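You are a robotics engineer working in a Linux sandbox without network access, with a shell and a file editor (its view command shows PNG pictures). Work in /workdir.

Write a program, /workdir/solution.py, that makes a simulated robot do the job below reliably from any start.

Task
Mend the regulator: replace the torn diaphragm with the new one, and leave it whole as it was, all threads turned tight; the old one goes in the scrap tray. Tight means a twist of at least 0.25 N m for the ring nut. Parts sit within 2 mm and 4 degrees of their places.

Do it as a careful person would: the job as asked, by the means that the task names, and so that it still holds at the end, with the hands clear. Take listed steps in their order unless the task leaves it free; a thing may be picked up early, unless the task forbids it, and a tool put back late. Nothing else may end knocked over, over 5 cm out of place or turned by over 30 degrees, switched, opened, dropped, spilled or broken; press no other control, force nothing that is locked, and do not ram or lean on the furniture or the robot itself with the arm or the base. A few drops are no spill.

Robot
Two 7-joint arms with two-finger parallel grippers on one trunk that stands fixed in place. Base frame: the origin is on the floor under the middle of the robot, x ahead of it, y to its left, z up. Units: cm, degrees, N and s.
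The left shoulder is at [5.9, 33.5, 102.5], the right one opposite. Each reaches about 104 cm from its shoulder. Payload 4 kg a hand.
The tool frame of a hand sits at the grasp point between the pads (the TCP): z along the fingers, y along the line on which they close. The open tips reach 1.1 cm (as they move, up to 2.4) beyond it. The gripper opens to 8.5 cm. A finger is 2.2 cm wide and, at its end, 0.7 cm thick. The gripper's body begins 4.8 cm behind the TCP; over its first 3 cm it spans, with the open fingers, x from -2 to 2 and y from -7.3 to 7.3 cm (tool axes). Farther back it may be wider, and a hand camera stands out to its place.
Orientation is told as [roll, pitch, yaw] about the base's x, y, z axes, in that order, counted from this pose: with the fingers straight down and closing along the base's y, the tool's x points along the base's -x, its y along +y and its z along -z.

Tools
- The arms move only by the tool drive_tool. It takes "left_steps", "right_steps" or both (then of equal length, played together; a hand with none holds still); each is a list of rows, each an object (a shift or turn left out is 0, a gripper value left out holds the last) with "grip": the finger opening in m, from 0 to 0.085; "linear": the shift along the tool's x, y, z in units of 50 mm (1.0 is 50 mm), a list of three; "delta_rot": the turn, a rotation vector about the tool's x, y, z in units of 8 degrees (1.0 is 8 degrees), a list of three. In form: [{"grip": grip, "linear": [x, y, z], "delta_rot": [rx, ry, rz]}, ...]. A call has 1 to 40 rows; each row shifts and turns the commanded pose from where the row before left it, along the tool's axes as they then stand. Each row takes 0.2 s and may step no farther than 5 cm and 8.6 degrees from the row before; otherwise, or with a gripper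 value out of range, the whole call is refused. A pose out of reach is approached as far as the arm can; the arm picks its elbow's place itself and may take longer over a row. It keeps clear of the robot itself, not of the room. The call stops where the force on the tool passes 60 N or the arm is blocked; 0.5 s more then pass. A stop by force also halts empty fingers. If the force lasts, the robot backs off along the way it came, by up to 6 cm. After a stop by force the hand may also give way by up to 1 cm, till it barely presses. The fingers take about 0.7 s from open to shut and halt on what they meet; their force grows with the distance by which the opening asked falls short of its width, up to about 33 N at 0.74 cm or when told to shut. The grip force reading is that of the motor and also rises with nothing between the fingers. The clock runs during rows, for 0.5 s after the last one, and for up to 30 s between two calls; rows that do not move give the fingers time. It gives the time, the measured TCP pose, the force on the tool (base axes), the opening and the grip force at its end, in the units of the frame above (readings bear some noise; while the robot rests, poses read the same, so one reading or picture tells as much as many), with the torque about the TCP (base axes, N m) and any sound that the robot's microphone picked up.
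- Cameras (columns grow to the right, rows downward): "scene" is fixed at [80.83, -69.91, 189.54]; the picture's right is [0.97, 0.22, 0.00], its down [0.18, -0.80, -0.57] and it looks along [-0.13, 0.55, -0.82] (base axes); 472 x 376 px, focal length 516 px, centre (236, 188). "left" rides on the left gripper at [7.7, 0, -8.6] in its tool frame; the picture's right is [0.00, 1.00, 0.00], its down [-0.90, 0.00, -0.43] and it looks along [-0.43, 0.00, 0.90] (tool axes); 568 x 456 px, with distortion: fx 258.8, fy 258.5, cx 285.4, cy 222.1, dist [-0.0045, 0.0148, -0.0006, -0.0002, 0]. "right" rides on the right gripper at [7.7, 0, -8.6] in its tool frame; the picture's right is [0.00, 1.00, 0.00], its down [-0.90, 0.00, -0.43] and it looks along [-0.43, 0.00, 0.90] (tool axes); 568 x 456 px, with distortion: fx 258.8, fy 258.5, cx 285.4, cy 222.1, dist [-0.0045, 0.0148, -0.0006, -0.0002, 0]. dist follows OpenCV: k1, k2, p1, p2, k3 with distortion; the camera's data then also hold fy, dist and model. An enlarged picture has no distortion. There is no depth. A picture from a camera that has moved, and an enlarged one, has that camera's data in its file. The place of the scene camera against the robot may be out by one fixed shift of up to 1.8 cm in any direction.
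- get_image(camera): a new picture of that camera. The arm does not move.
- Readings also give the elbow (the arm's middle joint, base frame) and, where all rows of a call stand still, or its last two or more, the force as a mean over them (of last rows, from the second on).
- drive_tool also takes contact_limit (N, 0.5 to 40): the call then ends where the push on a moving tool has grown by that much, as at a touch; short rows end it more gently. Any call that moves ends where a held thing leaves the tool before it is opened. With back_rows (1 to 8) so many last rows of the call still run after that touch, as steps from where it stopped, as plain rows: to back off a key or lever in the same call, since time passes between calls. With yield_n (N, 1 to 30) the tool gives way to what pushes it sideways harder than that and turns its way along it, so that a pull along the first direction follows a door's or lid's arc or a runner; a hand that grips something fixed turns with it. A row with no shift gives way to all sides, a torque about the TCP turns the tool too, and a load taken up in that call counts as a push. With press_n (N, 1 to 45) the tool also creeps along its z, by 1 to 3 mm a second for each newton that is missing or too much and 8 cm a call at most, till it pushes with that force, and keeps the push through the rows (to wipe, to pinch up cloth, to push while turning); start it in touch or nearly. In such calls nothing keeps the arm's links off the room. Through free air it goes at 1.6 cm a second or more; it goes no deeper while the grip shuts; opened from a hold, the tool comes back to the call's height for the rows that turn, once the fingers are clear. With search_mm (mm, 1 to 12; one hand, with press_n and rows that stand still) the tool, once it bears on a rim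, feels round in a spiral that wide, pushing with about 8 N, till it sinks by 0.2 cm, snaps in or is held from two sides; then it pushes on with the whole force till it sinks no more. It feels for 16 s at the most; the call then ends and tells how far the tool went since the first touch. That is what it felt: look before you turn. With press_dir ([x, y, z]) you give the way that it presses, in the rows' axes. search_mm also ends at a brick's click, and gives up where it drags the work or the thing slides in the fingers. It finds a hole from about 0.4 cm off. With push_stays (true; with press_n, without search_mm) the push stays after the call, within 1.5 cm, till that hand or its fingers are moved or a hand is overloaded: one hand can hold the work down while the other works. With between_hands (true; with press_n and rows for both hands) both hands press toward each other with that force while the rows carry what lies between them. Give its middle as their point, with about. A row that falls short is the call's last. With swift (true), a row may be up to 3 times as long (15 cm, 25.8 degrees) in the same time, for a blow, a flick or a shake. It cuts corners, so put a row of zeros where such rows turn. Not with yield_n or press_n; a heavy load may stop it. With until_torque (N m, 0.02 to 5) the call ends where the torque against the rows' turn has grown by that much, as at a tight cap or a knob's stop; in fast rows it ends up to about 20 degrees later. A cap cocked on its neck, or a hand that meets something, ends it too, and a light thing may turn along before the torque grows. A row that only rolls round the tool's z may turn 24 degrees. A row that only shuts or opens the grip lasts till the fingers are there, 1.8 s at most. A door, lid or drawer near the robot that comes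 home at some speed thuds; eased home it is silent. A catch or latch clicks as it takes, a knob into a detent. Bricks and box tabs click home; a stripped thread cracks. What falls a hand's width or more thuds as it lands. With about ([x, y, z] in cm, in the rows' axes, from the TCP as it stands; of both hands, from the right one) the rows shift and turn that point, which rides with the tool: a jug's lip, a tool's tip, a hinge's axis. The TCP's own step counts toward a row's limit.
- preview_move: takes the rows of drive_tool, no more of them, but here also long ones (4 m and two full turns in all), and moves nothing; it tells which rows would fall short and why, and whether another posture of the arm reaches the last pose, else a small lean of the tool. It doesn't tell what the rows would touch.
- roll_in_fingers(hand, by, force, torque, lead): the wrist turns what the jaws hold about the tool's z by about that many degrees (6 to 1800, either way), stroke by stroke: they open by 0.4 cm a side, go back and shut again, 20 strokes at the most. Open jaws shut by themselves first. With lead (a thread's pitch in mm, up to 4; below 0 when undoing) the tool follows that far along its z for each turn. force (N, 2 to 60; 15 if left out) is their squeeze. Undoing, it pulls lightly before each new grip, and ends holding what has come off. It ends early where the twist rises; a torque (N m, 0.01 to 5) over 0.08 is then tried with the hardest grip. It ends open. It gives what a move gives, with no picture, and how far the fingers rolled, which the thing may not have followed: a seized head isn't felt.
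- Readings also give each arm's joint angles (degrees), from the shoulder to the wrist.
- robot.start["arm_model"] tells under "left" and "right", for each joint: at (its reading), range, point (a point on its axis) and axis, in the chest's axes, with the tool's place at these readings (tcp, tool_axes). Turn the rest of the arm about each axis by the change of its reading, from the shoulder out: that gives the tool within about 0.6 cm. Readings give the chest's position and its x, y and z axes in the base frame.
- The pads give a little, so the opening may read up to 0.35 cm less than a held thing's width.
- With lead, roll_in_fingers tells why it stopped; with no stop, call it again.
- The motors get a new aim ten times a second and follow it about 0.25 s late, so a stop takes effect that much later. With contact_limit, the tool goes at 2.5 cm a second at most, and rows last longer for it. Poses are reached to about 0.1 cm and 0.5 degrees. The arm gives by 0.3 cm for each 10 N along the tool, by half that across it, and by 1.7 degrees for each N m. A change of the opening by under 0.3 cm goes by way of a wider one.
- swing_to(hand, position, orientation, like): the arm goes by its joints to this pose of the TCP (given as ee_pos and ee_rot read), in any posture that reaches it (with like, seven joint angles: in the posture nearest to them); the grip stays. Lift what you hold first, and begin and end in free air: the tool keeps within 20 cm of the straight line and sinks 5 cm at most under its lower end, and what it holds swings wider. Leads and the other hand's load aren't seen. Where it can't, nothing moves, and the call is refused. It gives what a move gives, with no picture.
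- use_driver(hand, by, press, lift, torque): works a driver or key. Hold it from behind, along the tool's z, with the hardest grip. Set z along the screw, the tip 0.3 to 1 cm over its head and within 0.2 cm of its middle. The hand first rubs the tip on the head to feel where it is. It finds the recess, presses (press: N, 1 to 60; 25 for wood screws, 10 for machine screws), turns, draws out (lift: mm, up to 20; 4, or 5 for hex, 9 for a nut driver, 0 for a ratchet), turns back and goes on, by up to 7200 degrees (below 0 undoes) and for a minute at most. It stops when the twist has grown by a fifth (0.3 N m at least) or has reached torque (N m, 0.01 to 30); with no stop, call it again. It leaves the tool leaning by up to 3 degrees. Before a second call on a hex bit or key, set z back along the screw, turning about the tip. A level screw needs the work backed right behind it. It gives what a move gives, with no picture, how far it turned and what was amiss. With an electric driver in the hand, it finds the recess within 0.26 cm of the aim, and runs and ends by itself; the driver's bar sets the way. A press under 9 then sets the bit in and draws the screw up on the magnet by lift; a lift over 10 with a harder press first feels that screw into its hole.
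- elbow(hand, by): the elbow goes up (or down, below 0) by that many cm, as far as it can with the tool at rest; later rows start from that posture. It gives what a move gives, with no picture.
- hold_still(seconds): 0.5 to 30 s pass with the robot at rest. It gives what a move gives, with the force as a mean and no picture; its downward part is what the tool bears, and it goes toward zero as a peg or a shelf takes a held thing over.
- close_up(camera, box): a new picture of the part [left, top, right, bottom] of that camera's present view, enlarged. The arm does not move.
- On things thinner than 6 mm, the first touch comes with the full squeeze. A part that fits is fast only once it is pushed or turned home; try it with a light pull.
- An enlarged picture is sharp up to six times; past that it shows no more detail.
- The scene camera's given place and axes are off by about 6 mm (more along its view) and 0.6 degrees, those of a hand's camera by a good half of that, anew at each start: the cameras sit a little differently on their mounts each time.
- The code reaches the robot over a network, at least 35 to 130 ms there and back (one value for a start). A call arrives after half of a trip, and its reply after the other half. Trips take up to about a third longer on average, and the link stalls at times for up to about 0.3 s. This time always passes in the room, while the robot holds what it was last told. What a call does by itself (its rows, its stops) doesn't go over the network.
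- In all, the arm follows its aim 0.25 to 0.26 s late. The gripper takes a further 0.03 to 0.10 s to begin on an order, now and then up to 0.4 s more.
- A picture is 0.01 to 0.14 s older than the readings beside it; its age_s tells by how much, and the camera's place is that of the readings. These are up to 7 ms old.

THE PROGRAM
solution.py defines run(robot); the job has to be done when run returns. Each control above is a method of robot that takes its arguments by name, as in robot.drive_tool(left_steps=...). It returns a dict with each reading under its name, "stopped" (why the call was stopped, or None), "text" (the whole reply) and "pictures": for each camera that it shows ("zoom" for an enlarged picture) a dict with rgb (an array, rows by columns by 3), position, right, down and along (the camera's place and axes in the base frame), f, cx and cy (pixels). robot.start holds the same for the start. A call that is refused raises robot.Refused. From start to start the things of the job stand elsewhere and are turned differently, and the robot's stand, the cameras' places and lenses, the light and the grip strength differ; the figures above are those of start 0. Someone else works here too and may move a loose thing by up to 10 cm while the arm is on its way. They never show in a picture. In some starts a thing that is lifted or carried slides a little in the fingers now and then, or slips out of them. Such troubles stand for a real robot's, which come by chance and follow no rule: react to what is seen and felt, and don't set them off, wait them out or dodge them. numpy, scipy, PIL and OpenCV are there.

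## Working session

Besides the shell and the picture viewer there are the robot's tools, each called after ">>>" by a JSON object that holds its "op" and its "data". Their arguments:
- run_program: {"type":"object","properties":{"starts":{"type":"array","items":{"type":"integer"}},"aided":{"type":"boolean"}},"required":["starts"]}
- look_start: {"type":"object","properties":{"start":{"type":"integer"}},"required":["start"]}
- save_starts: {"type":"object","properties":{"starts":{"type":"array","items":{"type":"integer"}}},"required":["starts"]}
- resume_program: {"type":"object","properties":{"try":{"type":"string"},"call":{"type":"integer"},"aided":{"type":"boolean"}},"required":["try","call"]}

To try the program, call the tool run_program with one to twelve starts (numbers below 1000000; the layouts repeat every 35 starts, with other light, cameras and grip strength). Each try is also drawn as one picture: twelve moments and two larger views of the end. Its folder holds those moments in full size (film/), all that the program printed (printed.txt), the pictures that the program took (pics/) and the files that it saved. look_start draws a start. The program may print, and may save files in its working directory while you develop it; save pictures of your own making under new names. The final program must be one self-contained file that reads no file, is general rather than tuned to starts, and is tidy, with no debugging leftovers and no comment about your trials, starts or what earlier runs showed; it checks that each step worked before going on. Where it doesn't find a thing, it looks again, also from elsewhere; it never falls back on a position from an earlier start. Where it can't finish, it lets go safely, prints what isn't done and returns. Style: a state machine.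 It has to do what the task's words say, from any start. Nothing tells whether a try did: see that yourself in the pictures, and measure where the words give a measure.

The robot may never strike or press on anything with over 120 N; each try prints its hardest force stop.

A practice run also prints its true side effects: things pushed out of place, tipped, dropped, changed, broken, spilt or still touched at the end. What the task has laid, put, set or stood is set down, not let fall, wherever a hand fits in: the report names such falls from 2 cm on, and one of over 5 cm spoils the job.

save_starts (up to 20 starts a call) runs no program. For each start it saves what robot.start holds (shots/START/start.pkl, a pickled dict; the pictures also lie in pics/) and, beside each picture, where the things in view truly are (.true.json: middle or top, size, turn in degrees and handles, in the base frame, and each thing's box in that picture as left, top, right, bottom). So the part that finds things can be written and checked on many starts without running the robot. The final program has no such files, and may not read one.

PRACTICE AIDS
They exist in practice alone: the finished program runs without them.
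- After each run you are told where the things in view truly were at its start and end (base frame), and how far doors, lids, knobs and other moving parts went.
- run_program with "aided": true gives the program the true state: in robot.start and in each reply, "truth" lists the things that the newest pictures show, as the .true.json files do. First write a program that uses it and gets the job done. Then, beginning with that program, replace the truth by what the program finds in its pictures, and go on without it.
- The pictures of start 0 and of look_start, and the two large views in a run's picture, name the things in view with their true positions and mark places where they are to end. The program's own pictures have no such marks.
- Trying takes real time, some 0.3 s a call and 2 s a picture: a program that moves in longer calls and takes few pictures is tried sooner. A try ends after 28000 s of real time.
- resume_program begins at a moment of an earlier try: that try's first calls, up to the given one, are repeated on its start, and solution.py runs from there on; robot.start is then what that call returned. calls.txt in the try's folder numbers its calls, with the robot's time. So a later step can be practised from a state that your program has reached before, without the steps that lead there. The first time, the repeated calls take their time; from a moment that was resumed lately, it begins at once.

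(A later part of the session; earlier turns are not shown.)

```bash
cd /workdir && ls -la . dev tmp data | head -120 && wc -l dev/*.py
```

```text
.:
total 64
drwxr-xr-x  9 agent agent  4096 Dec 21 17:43 .
drwxr-xr-x 22 root  root   4096 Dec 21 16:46 ..
drwxr-xr-x 11 agent agent  4096 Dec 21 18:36 data
drwxr-xr-x  2 agent agent  4096 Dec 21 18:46 dev
-rw-r--r--  1 agent agent   793 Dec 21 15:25 mont.py
drwxr-xr-x  2 agent agent  4096 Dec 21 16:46 pics
drwxr-xr-x 30 agent agent  4096 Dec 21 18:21 runs
drwxr-xr-x 22 agent agent  4096 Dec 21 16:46 shots
-rw-r--r--  1 agent agent 19142 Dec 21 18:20 solution.py
drwxr-xr-x  3 agent agent  4096 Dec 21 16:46 start0
drwxr-xr-x  2 agent agent  4096 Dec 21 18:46 tmp

data:
total 44
drwxr-xr-x 11 agent agent 4096 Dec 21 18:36 .
drwxr-xr-x  9 agent agent 4096 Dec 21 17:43 ..
drwxr-xr-x  4 agent agent 4096 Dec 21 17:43 018_start0
drwxr-xr-x  4 agent agent 4096 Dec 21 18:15 022_start1
drwxr-xr-x  4 agent agent 4096 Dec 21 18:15 022_start12
drwxr-xr-x  4 agent agent 4096 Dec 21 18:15 022_start14
drwxr-xr-x  4 agent agent 4096 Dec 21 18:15 022_start17
drwxr-xr-x  4 agent agent 4096 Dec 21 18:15 022_start3
drwxr-xr-x  4 agent agent 4096 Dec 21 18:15 022_start5
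drwxr-xr-x  4 agent agent 4096 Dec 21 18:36 023_start15
drwxr-xr-x  4 agent agent 4096 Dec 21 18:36 023_start2

dev:
total 100
drwxr-xr-x 2 agent agent  4096 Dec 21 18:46 .
drwxr-xr-x 9 agent agent  4096 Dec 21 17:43 ..
-rw-r--r-- 1 agent agent 10016 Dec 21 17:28 aided1.py
-rw-r--r-- 1 agent agent 10970 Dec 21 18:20 aided2.py
-rw-r--r-- 1 agent agent  5143 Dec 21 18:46 camera.py
-rw-r--r-- 1 agent agent   421 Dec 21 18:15 data.py
-rw-r--r-- 1 agent agent  1199 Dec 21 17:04 e1.py
-rw-r--r-- 1 agent agent  1905 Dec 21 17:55 e2.py
-rw-r--r-- 1 agent agent  9177 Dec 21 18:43 edges.py
-rw-r--r-- 1 agent agent  8338 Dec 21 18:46 find.py
-rw-r--r-- 1 agent agent  3064 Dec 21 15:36 lib0.py
-rw-r--r-- 1 agent agent  8207 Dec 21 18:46 motion.py
-rw-r--r-- 1 agent agent  1322 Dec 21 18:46 shapes.py
-rw-r--r-- 1 agent agent  2970 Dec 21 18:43 tv.py

tmp:
total 4832
drwxr-xr-x 2 agent agent    4096 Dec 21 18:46 .
drwxr-xr-x 9 agent agent    4096 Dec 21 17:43 ..
-rw-r--r-- 1 agent agent 1780729 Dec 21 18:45 a.png
-rw-r--r-- 1 agent agent 3117526 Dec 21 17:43 b.png
-rw-r--r-- 1 agent agent    1449 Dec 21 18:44 mounts.pkl
-rw-r--r-- 1 agent agent    1449 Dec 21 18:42 mounts2.pkl
-rw-r--r-- 1 agent agent     356 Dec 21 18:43 t1.py
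-rw-r--r-- 1 agent agent     554 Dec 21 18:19 t2.py
-rw-r--r-- 1 agent agent     393 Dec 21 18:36 t3.py
-rw-r--r-- 1 agent agent    4009 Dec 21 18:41 t4.py
-rw-r--r-- 1 agent agent    1301 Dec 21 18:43 t5.py
-rw-r--r-- 1 agent agent    1043 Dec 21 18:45 t6.py
-rw-r--r-- 1 agent agent    1431 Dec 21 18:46 t7.py
  184 dev/aided1.py
  197 dev/aided2.py
  110 dev/camera.py
    8 dev/data.py
   21 dev/e1.py
   38 dev/e2.py
  188 dev/edges.py
  172 dev/find.py
   56 dev/lib0.py
  219 dev/motion.py
   22 dev/shapes.py
   52 dev/tv.py
 1267 total
```

```bash
cd /workdir && cat dev/motion.py
```

```text
"""Mend the regulator: take it apart, swap the diaphragm, put it together and tighten the nut."""
from dataclasses import dataclass, field
from functools import cached_property
from itertools import combinations

import cv2
import numpy as np
from scipy.optimize import least_squares
from scipy.spatial.transform import Rotation

UP = np.array([0.0, 0.0, 1.0])


# ---------------------------------------------------------------- geometry

def unit(v):
    v = np.asarray(v, float)
    return v / (np.linalg.norm(v, axis=-1, keepdims=True) + 1e-12)


def wrap(deg):
    return (deg + 180.0) % 360.0 - 180.0


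def towards(deg):
    return np.array([np.cos(np.radians(deg)), np.sin(np.radians(deg)), 0.0])


def bearing(v):
    return float(np.degrees(np.arctan2(v[1], v[0])))


def flat(v):
    return np.array([v[0], v[1], 0.0])


def span(v):
    """Length of the horizontal part of v."""
    return float(np.hypot(v[0], v[1]))


def angle(a, b):
    return float(np.degrees(np.arccos(np.clip(unit(a) @ unit(b), -1.0, 1.0))))


def turned(rotvec_deg):
    return Rotation.from_rotvec(rotvec_deg, degrees=True).as_matrix()


def rotvec(matrix):
    return Rotation.from_matrix(matrix).as_rotvec(degrees=True)


def swing(a, b):
    """The shortest turn that takes direction a to direction b, as a rotation vector."""
    return unit(np.cross(a, b)) * angle(a, b)


def tool_axes(heading, lean=0.0):
    """Fingers down with the camera on the side of `heading`; the tips lean to that side."""
    return turned(UP * heading) @ turned([0.0, -lean, 0.0]) @ np.diag([1.0, -1.0, -1.0])


def split_axes(axes):
    """A tool's axes as its swing away from straight down and its heading."""
    away = swing(-UP, axes[:, 2])
    return away, bearing((turned(away).T @ axes)[:, 0])


def tip_reach(gap):
    """How far the finger tips stand beyond the TCP at this opening."""
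    return 2.4 - 1.3 * (gap / 8.5) ** 2


# ---------------------------------------------------------------- the arms

class Trouble(Exception):
    """A step did not work out; the state machine looks again and decides what comes next."""


class Link:
    """The robot together with its newest readings."""

    def __init__(self, robot):
        self.robot = robot
        self.now = dict(robot.start)

    def call(self, control, **arguments):
        try:
            reply = getattr(self.robot, control)(**arguments)
        except self.robot.Refused as refusal:
            raise Trouble(f"{control} was refused: {refusal}") from None
        self.now.update(reply)
        return reply


class Arm:
    """One arm: keeps track of its commanded pose and turns poses into rows."""

    MAX_TWIST = 150.0

    def __init__(self, link, side):
        self.link, self.side = link, side
        model = link.now["arm_model"][side]
        joints = np.array(model["point"])
        self.shoulder = np.array(link.now["chest position"]) + [*joints[0][:2], joints[1][2]]
        self.hand_length = np.linalg.norm(model["tcp"] - joints[5])
        self.length = (np.linalg.norm(joints[3] - joints[1])
                       + np.linalg.norm(joints[5] - joints[3]))
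        self.wrist_sign = np.sign(model["axis"][6][2])
        self.aim, self.aim_axes = self.position, self.axes
        self.in_free_air = True

    def reading(self, name):
        return np.array(self.link.now[f"{self.side}_{name}"], float)

    @property
    def position(self):
        return self.reading("ee_pos")

    @property
    def axes(self):
        turn = Rotation.from_euler("xyz", self.reading("ee_rot"), degrees=True)
        return turn.as_matrix() @ np.diag([-1.0, 1.0, -1.0])

    @property
    def gap(self):
        return float(self.reading("finger_gap"))

    def azimuth(self, point):
        return bearing(point - self.shoulder)

    def twist(self, point, axes):
        """The last joint's angle, roughly, with the tool at this pose."""
        return wrap(split_axes(axes)[1] - self.azimuth(point))

    def spare_reach(self, point, axes):
        wrist = point - self.hand_length * axes[:, 2]
        return self.length - 1.5 - np.linalg.norm(wrist - self.shoulder)

    def present_twist(self):
        joint = self.wrist_sign * self.reading("joint angles")[6]
        return joint + wrap(self.twist(self.aim, self.aim_axes) - joint)

    def sweep(self, point, axes, count):
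        """`count` poses on the straight way to a pose; the wrist keeps off its end stop."""
        away0, heading0 = split_axes(self.aim_axes)
        away1 = split_axes(axes)[0]
        change = (self.twist(point, axes) - self.present_twist()
                  + wrap(self.azimuth(point) - self.azimuth(self.aim)))
        return [(self.aim + s * (point - self.aim),
                 turned(away0 + s * (away1 - away0)) @ tool_axes(heading0 + s * change))
                for s in np.arange(1, count + 1) / count]

    def move(self, point, axes=None, pace=3.0, grip=None, **options):
        """Go straight to a pose; tells whether the arm got there without a stop."""
        point = np.asarray(point, float)
        if axes is None:
            poses = [(point, self.aim_axes)]
        else:
            poses = self.sweep(point, axes, 12)
        return self.follow(poses, pace, grip, **options)

    def shift(self, by, **options):
        return self.move(self.aim + by, **options)

    def follow(self, poses, pace=3.0, grip=None, spin=8.0, **options):
        """Run along a list of poses in rows of at most `pace` cm and `spin` degrees."""
        poses = [(self.aim, self.aim_axes)] + list(poses)
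        cost = np.cumsum([0.0] + [
            max(np.linalg.norm(b[0] - a[0]) / pace,
                np.linalg.norm(rotvec(a[1].T @ b[1])) / spin, 1e-9)
            for a, b in zip(poses, poses[1:])])
        count = int(np.ceil(cost[-1]))
        stations = []
        for s in np.arange(1, count + 1) * cost[-1] / count:
            i = min(int(np.searchsorted(cost, s)), len(poses) - 1)
            (p0, a0), (p1, a1) = poses[i - 1], poses[i]
            share = (s - cost[i - 1]) / (cost[i] - cost[i - 1])
            stations.append((p0 + share * (p1 - p0), a0 @ turned(share * rotvec(a0.T @ a1))))
        return all(self.drive(stations[i:i + 40], grip, **options)
                   for i in range(0, count, 40))

    def drive(self, stations, grip=None, **options):
        rows, (point, axes) = [], (self.aim, self.aim_axes)
        for next_point, next_axes in stations:
            rows.append({"linear": (axes.T @ (next_point - point) / 5.0).round(6).tolist(),
                         "delta_rot": (rotvec(axes.T @ next_axes) / 8.0).round(6).tolist()})
            point, axes = next_point, next_axes
        if grip is not None:
            rows[0]["grip"] = float(np.clip(grip, 0.0, 8.5)) / 100.0
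        reply = self.link.call("drive_tool", **{f"{self.side}_steps": rows}, **options)
        arrived = not reply["stopped"] and "out of reach" not in reply["text"]
        if arrived:
            self.aim, self.aim_axes = point, axes
            if np.linalg.norm(self.reading("ft_force")) < 2.0 and self.in_free_air:
                self.trim_aim()
        elif "on the row's line" in (reply["stopped"] or ""):
            way = unit(point - self.aim)
            self.aim = self.aim + way * (way @ (self.position - self.aim))
            if np.linalg.norm(rotvec(axes.T @ self.aim_axes)) > 0.01:
                self.aim, self.aim_axes = self.position, self.axes
        else:
            self.aim, self.aim_axes = self.position, self.axes
        return arrived

        self.drive([(self.aim, self.aim_axes)], opening)

    def force(self, rows=4):
        """The mean force on the resting tool."""
        self.link.call("drive_tool", **{f"{self.side}_steps": [{}] * rows})
        return self.reading("mean force")

    def trim_aim(self):
        """In free air the measured pose scatters round the commanded one: lean towards it."""
        miss, skew = self.position - self.aim, rotvec(self.axes @ self.aim_axes.T)
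        self.aim = self.aim + miss * (0.15 if np.linalg.norm(miss) < 0.16 else 0.7)
        self.aim_axes = turned(skew * (0.15 if np.linalg.norm(skew) < 0.6 else 0.7)) @ self.aim_axes
```

```bash
cd /workdir && cat dev/camera.py dev/edges.py dev/shapes.py
```

```text
# ---------------------------------------------------------------- pictures

class View:
    """A picture freed of distortion, with the place of its camera and of the hand under it."""

    def __init__(self, picture, mount=np.zeros(6), hand=None):
        self.rgb = np.ascontiguousarray(picture["rgb"])
        self.f = float(picture["f"])
        self.centre = np.array([picture["cx"], picture["cy"]], float) - 0.5
        self.blank = np.zeros(self.rgb.shape[:2], bool)
        if picture.get("dist") is not None:
            lens = np.array([[self.f, 0, self.centre[0]],
                             [0, picture.get("fy", self.f), self.centre[1]], [0, 0, 1]])
            plain = lens.copy()
            plain[1, 1] = self.f
            self.rgb, filled = (
                cv2.undistort(image, lens, np.array(picture["dist"], float), None, plain)
                for image in (self.rgb, np.ones(self.blank.shape, np.float32)))
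            self.blank = cv2.erode(filled, np.ones((5, 5))) < 0.99
        self.size = np.array(self.rgb.shape[1::-1])
        self.given_position = np.array(picture["position"], float)
        self.given_axes = Rotation.from_matrix(np.column_stack(
            [picture["right"], picture["down"], picture["along"]])).as_matrix()
        self.hand = hand
        self.remount(mount)

    def remount(self, mount):
        """Correct the camera's given place by a shift and a turn in its own axes."""
        self.position = self.given_position + self.given_axes @ mount[:3]
        self.axes = self.given_axes @ turned(mount[3:])

    def project(self, points):
        local = (np.asarray(points) - self.position) @ self.axes
        return self.centre + self.f * local[..., :2] / np.maximum(local[..., 2:], 0.5)

    def ray(self, pixels):
        across = (np.asarray(pixels, float) - self.centre) / self.f
        return unit(np.concatenate([across, np.ones_like(across[..., :1])], -1) @ self.axes.T)

    def on_level(self, pixels, height):
        ray = self.ray(pixels)
        return self.position + ray * (height - self.position[2]) / np.minimum(ray[..., 2:], -1e-3)

    def scale(self, point):
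        """Pixels to the centimetre at this point."""
        return self.f / max((point - self.position) @ self.axes[:, 2], 0.5)

    def inside(self, pixels, border=0):
        return np.all((pixels >= border) & (pixels <= self.size - 1 - border), -1)

    def lookup(self, image, pixels):
        """The image's values at the nearest pixels."""
        index = np.clip(np.rint(pixels), 0, self.size - 1).astype(int)
        return image[index[..., 1], index[..., 0]]

    def cover(self, hulls):
        """The pixels covered by convex bodies, each given by its corners."""
        mask = np.zeros(self.rgb.shape[:2], np.uint8)
        for corners in hulls:
            pixels = np.rint(8 * self.project(corners).clip(-4000, 4000)).astype(np.int32)
            cv2.fillConvexPoly(mask, cv2.convexHull(pixels), 1, shift=3)
        return mask > 0

    @cached_property
    def hidden(self):
        """The pixels that show nothing, or the hand that carries the camera."""
        if self.hand is None:
            return self.blank
        point, axes, gap = self.hand
        return self.blank | self.cover([point + corners @ axes.T for corners in hand_blocks(gap)])

    @cached_property
    def colours(self):
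        """Masks of the telling colours, with the light's own cast taken out."""
        rgb = cv2.GaussianBlur(self.rgb, (0, 0), 0.7).astype(np.float32) + 1.0
        top, low = rgb.max(2), rgb.min(2)
        pale = (top > 90) & (low > 0.75 * top)
        if pale.mean() > 0.05:
            cast = np.median(rgb[pale], 0)
            rgb *= cast.mean() / cast
        hue, depth, value = cv2.split(cv2.cvtColor(rgb, cv2.COLOR_RGB2HSV))
        hue, lit = wrap(hue), value > 35
        return {"brass": lit & (hue > 27) & (hue < 60) & (depth > 0.17),
                "orange": lit & (hue > 9) & (hue <= 27) & (depth > 0.35),
                "red": lit & (hue > -14) & (hue <= 11) & (depth > 0.25),
                "blue": lit & (hue > -175) & (hue < -135) & (depth > 0.16),
                "grey": (depth < 0.25) | ~lit}

    @cached_property
    def tones(self):
        """Lightness and warmth of colour, the two cues for edges."""
        rgb = np.sqrt(cv2.GaussianBlur(self.rgb.astype(np.float32), (0, 0), 1.0) / 255.0)
        return np.dstack([rgb.mean(2), rgb[..., 0] - rgb[..., 2]])


def block(xs, ys, zs):
    return np.array([(x, y, z) for x in xs for y in ys for z in zs], float)


def hand_blocks(gap):
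    """The hand as its camera sees it: convex blocks in the tool's axes."""
    tip, half = tip_reach(gap), gap / 2
    finger = [block((-1.15, 1.15), (half - 0.05, half + 0.85), (tip - 3.9, tip + 0.05)),
              block((-1.0, 1.0), (half + 0.3, half + 1.75), (tip - 3.9, tip - 0.5)),
              np.vstack([block((-1.6, 1.6), (half + 0.1, half + 2.3), (tip - 3.6,)),
                         block((-2.0, 2.0), (1.0, 7.3), (-6.0, -8.0))])]
    return finger + [corners * [1, -1, 1] for corners in finger] + [
        block((-3.2, 3.2), (-4.0, 4.0), (-6.2, -8.0))]


# ---------------------------------------------------------------- round parts in pictures

MOUNT_PLAY = np.array([0.3, 0.3, 0.3, 0.3, 0.3, 0.3])  # cm and degrees


@dataclass
class Pose:
    """Where a round part is: the middle of its underside and the way its axis points."""
    base: np.ndarray
    axis: np.ndarray = field(default_factory=UP.copy)

    @property
    def tilt(self):
        return angle(self.axis, UP)

    @property
    def frame(self):
        return turned(swing(UP, self.axis + [1e-9, 0.0, 0.0]))

    def at(self, height):
        return self.base + height * self.axis


@dataclass(frozen=True)
class Shape:
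    """A body of revolution.

    tiers: (bottom, top, inner radius, outer radius) of the solid that hides edges.
    rings: (radius, height, rounding, cue) of the circles that show as edges. The cue is 1 where
    the colour is warmer inside, -1 where it is warmer outside and 0 for any change of tone.
    walls: (radius, bottom, top, cue) of the cylinders whose flanks show.
    """
    tiers: tuple
    rings: tuple
    walls: tuple = ()

    @property
    def height(self):
        return max(tier[1] for tier in self.tiers)

    @property
    def radius(self):
        return max(tier[3] for tier in self.tiers)

    def with_part(self, other, height):
        """This shape with another one standing `height` above its underside."""
        return Shape(
            self.tiers + tuple((a + height, b + height, i, o) for a, b, i, o in other.tiers),
            self.rings + tuple((r, z + height, t, cue) for r, z, t, cue in other.rings),
            self.walls + tuple((r, a + height, b + height, cue) for r, a, b, cue in other.walls))

    def contour(self, pose, eye):
        """Points on all edges as seen from `eye`, their outward normals and their cues."""
        side = unit(np.cross(pose.axis, eye - pose.base))
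        front = np.cross(side, pose.axis)
        points, normals, cues = [], [], []
        for radius, height, rounding, cue in self.rings:
            turn = np.linspace(0, 2 * np.pi, 24 + int(24 * radius), endpoint=False)[:, None]
            out = front * np.cos(turn) + side * np.sin(turn)
            ring = pose.at(height) + radius * out
            normal = unit(np.cross(np.cross(pose.axis, out), ring - eye))
            normal *= np.sign(np.sum(normal * out, 1, keepdims=True))
            points.append(ring + rounding * normal)
            normals.append(normal)
            cues += [cue] * len(ring)
        for radius, bottom, top, cue in self.walls:
            cosine = min(radius / max(front @ (eye - pose.base), 1e-6), 1.0)
            heights = np.linspace(bottom, top, 12)[:, None]
            for sign in (-1, 1):
                out = front * cosine + side * sign * np.sqrt(1 - cosine ** 2)
                points.append(pose.at(heights) + radius * out)
                normals.append(np.tile(out, (12, 1)))
                cues += [cue] * 12
        return np.vstack(points), np.vstack(normals), np.array(cues)

    def hides(self, pose, points, eye):
        """Which of the points lie behind the body."""
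        path = (points[:, None] - pose.base
                + unit(eye - points)[:, None] * np.geomspace(0.08, 7.0, 45)[:, None])
        height = path @ pose.axis
        radius = np.linalg.norm(path - height[..., None] * pose.axis, axis=2)
        return np.any([(height > bottom) & (height < top) & (radius > inner) & (radius < outer)
                       for bottom, top, inner, outer in self.tiers], (0, 2))

    def hulls(self, pose, grow=0.0):
        turn = np.linspace(0, 2 * np.pi, 20, endpoint=False)
        circle = np.column_stack([np.cos(turn), np.sin(turn)]) @ pose.frame[:, :2].T
        return [np.vstack([pose.at(height) + (outer + grow) * circle
                           for height in (bottom - grow, top + grow)])
                for bottom, top, _, outer in self.tiers]


def edge_strength(change, cues):
    """How much a change of tones along the outward normal looks like the edge that is sought."""
    return np.where(cues == 0, np.linalg.norm(change, axis=-1), -cues * change[..., 1])


class Tracer:
    """Follows the visible edges of a shape in one view."""

    def __init__(self, view, shape, pose, others):
        self.view, self.shape = view, shape
        points, normals, cues = shape.contour(pose, view.position)
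        self.pixels = view.project(points)
        self.seen = view.inside(self.pixels, 4) & ~view.lookup(view.hidden, self.pixels)
        for body, place in [(shape, pose), *others]:
            self.seen &= ~body.hides(place, points, view.position)
        self.normals = unit(view.project(points + 0.01 * normals) - self.pixels)[self.seen]
        self.pixels, self.cues = self.pixels[self.seen], cues[self.seen, None]
        self.scale = view.scale(pose.at(shape.height / 2))

    def travel(self, pose):
        """How far the edges move outward (cm) if the shape goes to this pose."""
        points = self.shape.contour(pose, self.view.position)[0][self.seen]
        return np.sum((self.view.project(points) - self.pixels) * self.normals, 1) / self.scale

    def best_shift(self, reach):
        """The edges' outward travel (cm) for the shift in the picture that fits them best."""
        step = max(0.04, reach / 18) * self.scale
        tones = cv2.GaussianBlur(self.view.tones, (0, 0), 0.6 * step)
        steps = np.arange(-reach * self.scale, reach * self.scale + step, step)
        shifts = np.stack(np.meshgrid(steps, steps), -1).reshape(-1, 2)
        pixels, normals = self.pixels[:, None] + shifts, step * self.normals[:, None]
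        change = (self.view.lookup(tones, pixels + normals)
                  - self.view.lookup(tones, pixels - normals))
        score = np.tanh(edge_strength(change, self.cues) / 0.12).sum(0)
        return self.normals @ shifts[score.argmax()] / self.scale

    def match(self, reach):
        """For each point the outward distance (cm) to the nearest good edge, and its weight."""
        count = max(int(reach * self.scale), 3) + 2
        steps = np.arange(-count, count + 1.0)
        line = self.pixels[:, None] + steps[:, None] * self.normals[:, None]
        tones = cv2.remap(self.view.tones, line.astype(np.float32), None, cv2.INTER_LINEAR,
                          borderMode=cv2.BORDER_REPLICATE)
        strength = edge_strength(tones[:, 2:] - tones[:, :-2], self.cues)
        before, middle, after = strength[:, :-2], strength[:, 1:-1], strength[:, 2:]
        worth = np.tanh(middle / 0.06) * ((middle > before) & (middle >= after) & (middle > 0.015))
        best = np.arange(len(line)), (worth * np.exp(-(steps[2:-2] / count) ** 2)).argmax(1)
        bend = np.minimum(before[best] - 2 * middle[best] + after[best], -1e-9)
        fine = np.clip(0.5 * (before[best] - after[best]) / bend, -0.5, 0.5)
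        return (steps[2:-2][best[1]] + fine) / self.scale, worth[best]


def fit_shape(views, shape, guess, shifts, turns=(), others=(), mount=None):
    """Fit a shape to the edges in the views; gives its pose and the share of edges that agree.

    `shifts` (cm) and `turns` (degrees) are vectors: each a way in which the pose may differ from
    the guess, as long as the difference that is to be expected. If `mount` is given, the camera's
    place on the hand is fitted as well and written into it.
    """
    shifts, turns = np.reshape(shifts, (-1, 3)), np.reshape(turns, (-1, 3))
    half, cut = shape.height / 2, [len(shifts), len(shifts) + len(turns)]

    def pose_of(x):
        shift, turn, play = np.split(x, cut)
        if mount is not None:
            mount[:] = MOUNT_PLAY * play
            for view in views:
                view.remount(mount)
        axis = turned(turn @ turns) @ guess.axis
        return Pose(guess.at(half) + shift @ shifts - half * axis, axis)

    x = np.zeros(cut[1] + (0 if mount is None else 6))
    widest = 2.0 * np.linalg.norm(shifts, axis=1).max() + (0.0 if mount is None else 0.6)
    for stage, reach in enumerate((widest, 0.25, 0.18, 0.13, 0.1, 0.07, 0.07, 0.07)):
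        tracers = [Tracer(view, shape, pose_of(x), others) for view in views]
        tracers = [tracer for tracer in tracers if len(tracer.pixels) >= 20]
        if not tracers:
            return guess, 0.0
        if stage == 0:
            offset = np.concatenate([tracer.best_shift(reach) for tracer in tracers])
            worth, noise = np.ones_like(offset), 0.3
        else:
            offset, worth = np.hstack([tracer.match(reach) for tracer in tracers])
            noise = reach / 3
        nudged = (pose_of(x + 0.01 * way) for way in np.eye(len(x)))
        slope = np.column_stack([np.concatenate([tracer.travel(pose) for tracer in tracers]) / 0.01
                                 for pose in nudged])
        step = np.zeros_like(x)
        for _ in range(6):
            weight = 0.3 * worth / (noise ** 2 + (offset - slope @ step) ** 2)
            step = np.linalg.solve(slope.T @ (slope * weight[:, None]) + np.eye(len(x)),
                                   slope.T @ (weight * offset) - x)
        x += step
    return pose_of(x), float(np.mean((np.abs(offset - slope @ step) < 0.035) & (worth > 0)))


NUT = Shape(tiers=((0.0, 1.3, 2.5, 2.73), (1.3, 1.58, 1.64, 2.73)),
            rings=((2.785, 1.62, 0.0, 0), (2.825, 0.1, 0.0, 1), (1.57, 1.625, 0.0, 0)))
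BONNET = Shape(tiers=((0.0, 0.68, 0.0, 2.04), (0.68, 4.12, 0.0, 1.43), (4.12, 4.44, 0.0, 1.2),
                      (4.44, 4.6, 0.0, 0.62)),
               rings=((2.11, 0.44, 0.0, 1), (2.075, 0.72, 0.0, 0), (1.465, 4.15, 0.0, 0),
                      (1.247, 4.47, 0.0, 0), (0.673, 4.635, 0.0, -1)),
               walls=((1.48, 1.0, 3.7, 0),))
SPRING = Shape(tiers=((0.0, 2.9, 0.74, 0.9), (2.9, 3.4, 0.8, 0.84)),
               rings=((0.835, 3.04, 0.12, 0), (0.835, 3.04, -0.12, 0), (0.835, 0.25, 0.12, 0)),
               walls=((0.955, 0.4, 2.8, 0),))
DISC = Shape(tiers=((0.0, 0.35, 0.0, 2.02), (0.35, 0.49, 0.0, 1.28), (0.49, 2.2, 0.0, 0.54)),
             rings=((2.06, 0.385, 0.0, 1), (1.33, 0.52, 0.0, -1), (0.49, 2.17, 0.1, 0)))
TORN = Shape(DISC.tiers, tuple(ring[:3] + (0,) for ring in DISC.rings))
NECK = Shape(tiers=((-1.5, 0.88, 2.24, 2.42),), rings=((2.34, 0.92, 0.0, 0), (2.2, 0.92, 0.0, 0)))
SEAT = Shape(NECK.tiers, NECK.rings + ((1.285, 0.1, 0.0, 0), (0.53, 0.1, 0.0, 1),
                                       (0.243, 0.1, 0.0, -1)))
WHOLE_TOP = NUT.with_part(BONNET, 0.5)
TABLE_HEIGHTS = (56.0, 94.0)
WORK_RADIUS = 125.0
TRAY_HEIGHT = 2.5
```

```bash
cd /workdir && cat dev/find.py dev/tv.py dev/data.py
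```

```text
# ---------------------------------------------------------------- finding things

def placed(points, origin, yaw):
    """Points given along and across a thing, in the base frame; origin and yaw may be arrays."""
    cos, sin = np.cos(np.radians(yaw))[..., None], np.sin(np.radians(yaw))[..., None]
    u, v, z = np.asarray(points, float).T
    return np.asarray(origin)[..., None, :] + np.stack(
        [u * cos - v * sin, u * sin + v * cos, z + 0 * cos], -1)


def mirrored(points):
    return [(a * u, b * v, z) for u, v, z in points for a in (-1, 1) for b in (-1, 1)]


BRASS_POINTS = mirrored([(1.5, 1.5, 6.8), (0.7, 0.7, 8.0), (0.7, 0.7, 9.5), (5.2, 0.4, 2.8)])
PLATE_POINTS = mirrored([(4.0, 3.1, 0.6), (2.0, 3.4, 0.6), (5.8, 1.7, 0.6)])
BARE_POINTS = mirrored([(8.0, 3.0, 0.0), (6.5, 5.0, 0.0), (3.5, 5.0, 0.0)])


def find_regulator(views):
    """The foot of the regulator, the bearing of its plate, and how well it fits (up to 1).

    A print of it has the right colours too, but not the right depth, in two views least of all.
    """
    paints = [[cv2.GaussianBlur((view.colours[name] & ~view.hidden).astype(np.float32), (0, 0), 1.5)
               for name in ("brass", "blue")] for view in views]

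    def score(guesses):
        total, count = 0.0, 0.0
        for view, (brass, blue) in zip(views, paints):
            top, plate, bare = (view.project(placed(points, guesses[:, :3], guesses[:, 3]))
                                for points in (BRASS_POINTS, PLATE_POINTS, BARE_POINTS))
            seen = np.mean(view.inside(top) & ~view.lookup(view.hidden, top), 1) > 0.7
            fit = (view.lookup(brass, top).mean(1) + view.lookup(blue + 0.3 * brass, plate).mean(1)
                   - view.lookup(blue + brass, bare).mean(1)) / 2
            total, count = total + seen * fit, count + seen
        return total / np.maximum(count, min(len(views), 2))

    seeds = []
    for view, (brass, blue) in zip(views, paints):
        pixels = np.argwhere((brass > 0.8) & (cv2.dilate(blue, np.ones((31, 31))) > 0.6))[:, ::-1]
        pixels = pixels[::len(pixels) // 120 + 1]
        for height in np.arange(*TABLE_HEIGHTS, 2.0):
            feet = view.on_level(pixels, height + 7.0) - 7.0 * UP
            seeds += [np.column_stack([feet, np.full(len(feet), yaw)]) for yaw in range(0, 180, 20)]
    seeds = np.vstack(seeds)
    seeds = seeds[np.hypot(seeds[:, 0], seeds[:, 1]) < WORK_RADIUS]
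    if not len(seeds):
        return np.zeros(3), 0.0, 0.0
    scores = np.concatenate([score(part) for part in np.array_split(seeds, len(seeds) // 4000 + 1)])
    best, noise = seeds[np.argsort(-scores)[:200]], np.random.default_rng(0)
    for spread in np.geomspace(1.0, 0.1, 10):
        tries = np.vstack([best] + [best + spread * noise.normal(size=best.shape) * [1, 1, 1.5, 8]
                                    for _ in range(12)])
        best = tries[np.argsort(-score(tries))[:100]]
    return best[0, :3], float(best[0, 3]), float(score(best[:1])[0])


def blobs(view, mask, height, smallest, largest):
    """The patches of a mask with an area in this range (cm^2), as points on a level."""
    count, labels, stats, centres = cv2.connectedComponentsWithStats(mask.astype(np.uint8))
    found = []
    for label in range(1, count):
        centre = view.on_level(centres[label], height)
        area = stats[label, cv2.CC_STAT_AREA] / view.scale(centre) ** 2
        if smallest < area < largest and span(centre) < WORK_RADIUS:
            found.append(view.on_level(np.argwhere(labels == label)[:, ::-1], height))
    return found


def outline_box(points):
    """Centre, length, width and bearing of the smallest level rectangle round the points."""
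    (x, y), (length, width), yaw = cv2.minAreaRect(points[:, :2].astype(np.float32))
    if length < width:
        length, width, yaw = width, length, yaw + 90.0
    return np.array([x, y, points[0, 2]]), length, width, yaw


class Overlap:
    """Tells how well the outline of some convex bodies covers a mask near a point (0 to 1)."""

    def __init__(self, view, mask, unknown, point, radius):
        self.view = view
        self.open = ~unknown & view.cover([point + block(*[(-radius, radius)] * 2, (0.0,))])
        self.mask = mask & self.open

    def __call__(self, hulls):
        cover = self.view.cover(hulls) & self.open
        return np.count_nonzero(cover & self.mask) / max(np.count_nonzero(cover | self.mask), 1)


def climb(score, steps):
    """The offsets with the best score, searched in shrinking steps."""
    best = np.zeros(len(steps))
    top = score(best)
    for size in (1.0, 0.5, 0.25, 0.125):
        better = True
        while better:
            better = False
            for step in size * np.vstack([np.diag(steps), -np.diag(steps)]):
                value = score(best + step)
                if value > top + 1e-4:
                    best, top, better = best + step, value, True
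    return best, top


def tray_corners(foot, yaw):
    return placed(block((-5.9, 5.9), (-4.9, 4.9), (0.0, TRAY_HEIGHT)), foot, np.array(yaw))


def find_tray(view, table, unknown):
    """The foot and bearing of the scrap tray, or None if too little of it shows."""
    found = []
    for points in blobs(view, view.colours["red"] & ~unknown, table + TRAY_HEIGHT / 2, 45, 260):
        centre, _, _, yaw = outline_box(points)
        overlap = Overlap(view, view.colours["red"], unknown, centre, 11.0)
        for turn in (yaw, yaw + 90.0):
            def pose(x, turn=turn, centre=centre):
                return np.array([centre[0] + x[0], centre[1] + x[1], table]), turn + x[2]
            best, fit = climb(lambda x: overlap([tray_corners(*pose(x))]), [1.0, 1.0, 6.0])
            found.append((fit, pose(best)))
    fit, pose = max(found, key=lambda item: item[0], default=(0.0, None))
    return pose if fit > 0.78 else None


def raised_points(views, table):
    """Points over the table, from details that show in two of the views."""
    sift, matcher = cv2.SIFT_create(contrastThreshold=0.02), cv2.BFMatcher()
    details = [(view, *sift.detectAndCompute(view.rgb, (~view.hidden).astype(np.uint8)))
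               for view in views]
    points = [np.zeros((0, 3))]
    for (one, spots1, looks1), (two, spots2, looks2) in combinations(details, 2):
        if min(len(spots1), len(spots2)) < 5:
            continue
        pairs = [a for a, b in matcher.knnMatch(looks1, looks2, 2) if a.distance < 0.85 * b.distance]
        if not pairs:
            continue
        ray1 = one.ray([spots1[pair.queryIdx].pt for pair in pairs])
        ray2 = two.ray([spots2[pair.trainIdx].pt for pair in pairs])
        normal, apart = np.cross(ray1, ray2), two.position - one.position
        sine = np.linalg.norm(normal, axis=1) + 1e-9
        depth = np.sum(np.cross(apart, ray2) * normal, 1) / sine ** 2
        good = (sine > 0.12) & (np.abs(normal @ apart) / sine < 0.25) & (depth > 10) & (depth < 80)
        points.append((one.position + depth[:, None] * ray1)[good])
    points = np.vstack(points)
    return points[(points[:, 2] > table + 1.5) & (points[:, 2] < table + 40.0)]


def find_board(points, table, regulator):
    """The leaflet that stands by the work: corners of a block that holds it, or None."""
    points = points[np.linalg.norm((points - regulator)[:, :2], axis=1) > 9.0]
    if len(points) < 12:
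        return None
    trios = points[np.random.default_rng(0).integers(len(points), size=(1500, 3))]
    normals = unit(np.cross(trios[:, 1] - trios[:, 0], trios[:, 2] - trios[:, 0]))
    near = np.abs(np.einsum("tpk,tk->tp", points - trios[:, :1], normals)) < 0.6
    near &= ((np.abs(normals[:, 2]) < 0.7) & (np.linalg.norm(normals, axis=1) > 0.5))[:, None]
    face = points[near[near.sum(1).argmax()]]
    if len(face) < 12:
        return None
    middle = face.mean(0)
    normal = np.linalg.svd(face - middle, full_matrices=False)[2][2]
    normal *= np.sign(normal @ (regulator - middle))
    along = unit(np.cross(UP, normal))
    slope = np.cross(normal, along)
    ends = np.percentile((face - middle) @ along, [2, 98]) + [-7.0, 7.0]
    top = max(np.percentile(face[:, 2], 98) + 5.0, table + 27.0)
    front = [middle + end * along + slope * (z - middle[2]) / slope[2]
             for end in ends for z in (table - 1.0, top)]
    return np.vstack([front, front - 12.0 * unit(flat(normal))])
import sys; sys.path.insert(0,'/workdir'); sys.path.insert(0,'/workdir/dev')
from data import *; from mont import mont
for _f in ['motion','camera','edges','shapes']+globals().get('MORE',[]): exec(compile(open(f'/workdir/dev/{_f}.py').read(),_f,'exec'))
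np.set_printoptions(precision=2,suppress=True,linewidth=200)
def hand(m):
    if m['cam']=='scene': return None
    n=m['now']; s=m['cam']
    return np.array(n[s+'_ee_pos']),Rotation.from_euler('xyz',n[s+'_ee_rot'],degrees=True).as_matrix()@np.diag([-1.,1,-1]),n[s+'_finger_gap']
CAMAX=np.column_stack([[0,1,0],[-.9032,0,-.4293],[-.4293,0,.9032]])
def view(m,mount=np.zeros(6)):
    pic=dict(m['pic'],rgb=rgb(m)); h=hand(m)
    if h is not None:
        A=h[1]@CAMAX; pic.update(position=h[0]+h[1]@[7.68,0,-8.6],right=A[:,0],down=A[:,1],along=A[:,2])
    return View(pic,mount,h)
def draw(v,items,others=(),crop=None,text=''):
    im=v.rgb[:,:,::-1].copy()
    cs,_=cv2.findContours(v.hidden.astype(np.uint8),cv2.RETR_LIST,cv2.CHAIN_APPROX_NONE); cv2.drawContours(im,cs,-1,(255,0,255),1)
    for sh,p in items:
        t=Tracer(v,sh,p,others)
        if len(t.pixels)==0: continue
        o,w=t.match(.07)
        for q,a,b in zip(t.pixels,o,w): cv2.circle(im,tuple(np.rint(q*8).astype(int)),9,(0,255,0) if b>0 and abs(a)<.035 else (255,0,0),-1,cv2.LINE_AA,3)
    if crop:
        c=np.rint(v.project(items[0][1].at(items[0][0].height/2))).astype(int); c=np.clip(c,crop,v.size-crop); im=im[c[1]-crop:c[1]+crop,c[0]-crop:c[0]+crop].copy()
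    cv2.putText(im,text,(3,14),0,.45,(0,0,255),1)
    return im
RUNS=['018_start0','022_start1','022_start3','022_start5','022_start12','022_start14','022_start17','023_start2','023_start15']
def calib(M,show=None,use=None):
    V=[view(m) for m in M if m['tag']=='calibz']; t=[m['T']['bonnet'] for m in M if 'bonnet' in m['T']][0]; top=np.array([*t['centre'][:2],79.4])
    if use: V=[V[i] for i in use]
    mo=np.zeros(6); p,q=fit_shape(V,WHOLE_TOP,Pose(top+[.2,-.2,.2]),.3*np.eye(3),mount=mo)
    if show is not None: show+=[draw(v,[(WHOLE_TOP,p)]) for v in V][:7]
    return mo,p.base+UP*5.2,q
def exact(c):
    if c[1]>40: return np.array([round(c[0]),44.,0])
    v=round((c[0]+c[1])/2**.5); return np.array([v+42,v-42,0])/2**.5
def truepose(t): return Pose(np.array([*t['centre'][:2],t['foot_top_z'][0]],float))
def mounts():
    f='/workdir/tmp/mounts.pkl'
    try: return pickle.load(open(f,'rb'))
    except Exception: pass
    D={r:calib(load(r))[:2] for r in RUNS}; pickle.dump(D,open(f,'wb')); return D
XY=np.eye(3)[:2]
SH={'ring nut':NUT,'bonnet':BONNET,'spring':SPRING,'diaphragm':DISC,'torn diaphragm':TORN}
def items(kinds,names):
    D=mounts(); out=[]
    for r in RUNS:
        M=load(r); cam=[m['cam'] for m in M if m['tag']=='calibz'][0]
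        for m in M:
            for n in names:
                if m['cam']==cam and 'zoom' in m['file'] and any(m['tag'].startswith(k+' '+n) for k in kinds) and n in m['T']: out.append((r,m,n,D[r][0]))
    return out
import pickle,glob,cv2,numpy as np
def load(run):
    M=pickle.load(open(f'/workdir/data/{run}/meta.pkl','rb'))
    fs=sorted(f for f in glob.glob(f'/workdir/data/{run}/pics/*.png') if '/000_' not in f)
    assert len(M)==len(fs),(len(M),len(fs))
    for m,f in zip(M,fs): m['file']=f; m['T']={t['name']:t for t in m['truth'] or [] if 'centre' in t}
    return M
def rgb(m): return cv2.imread(m['file'])[:,:,::-1].copy()
```

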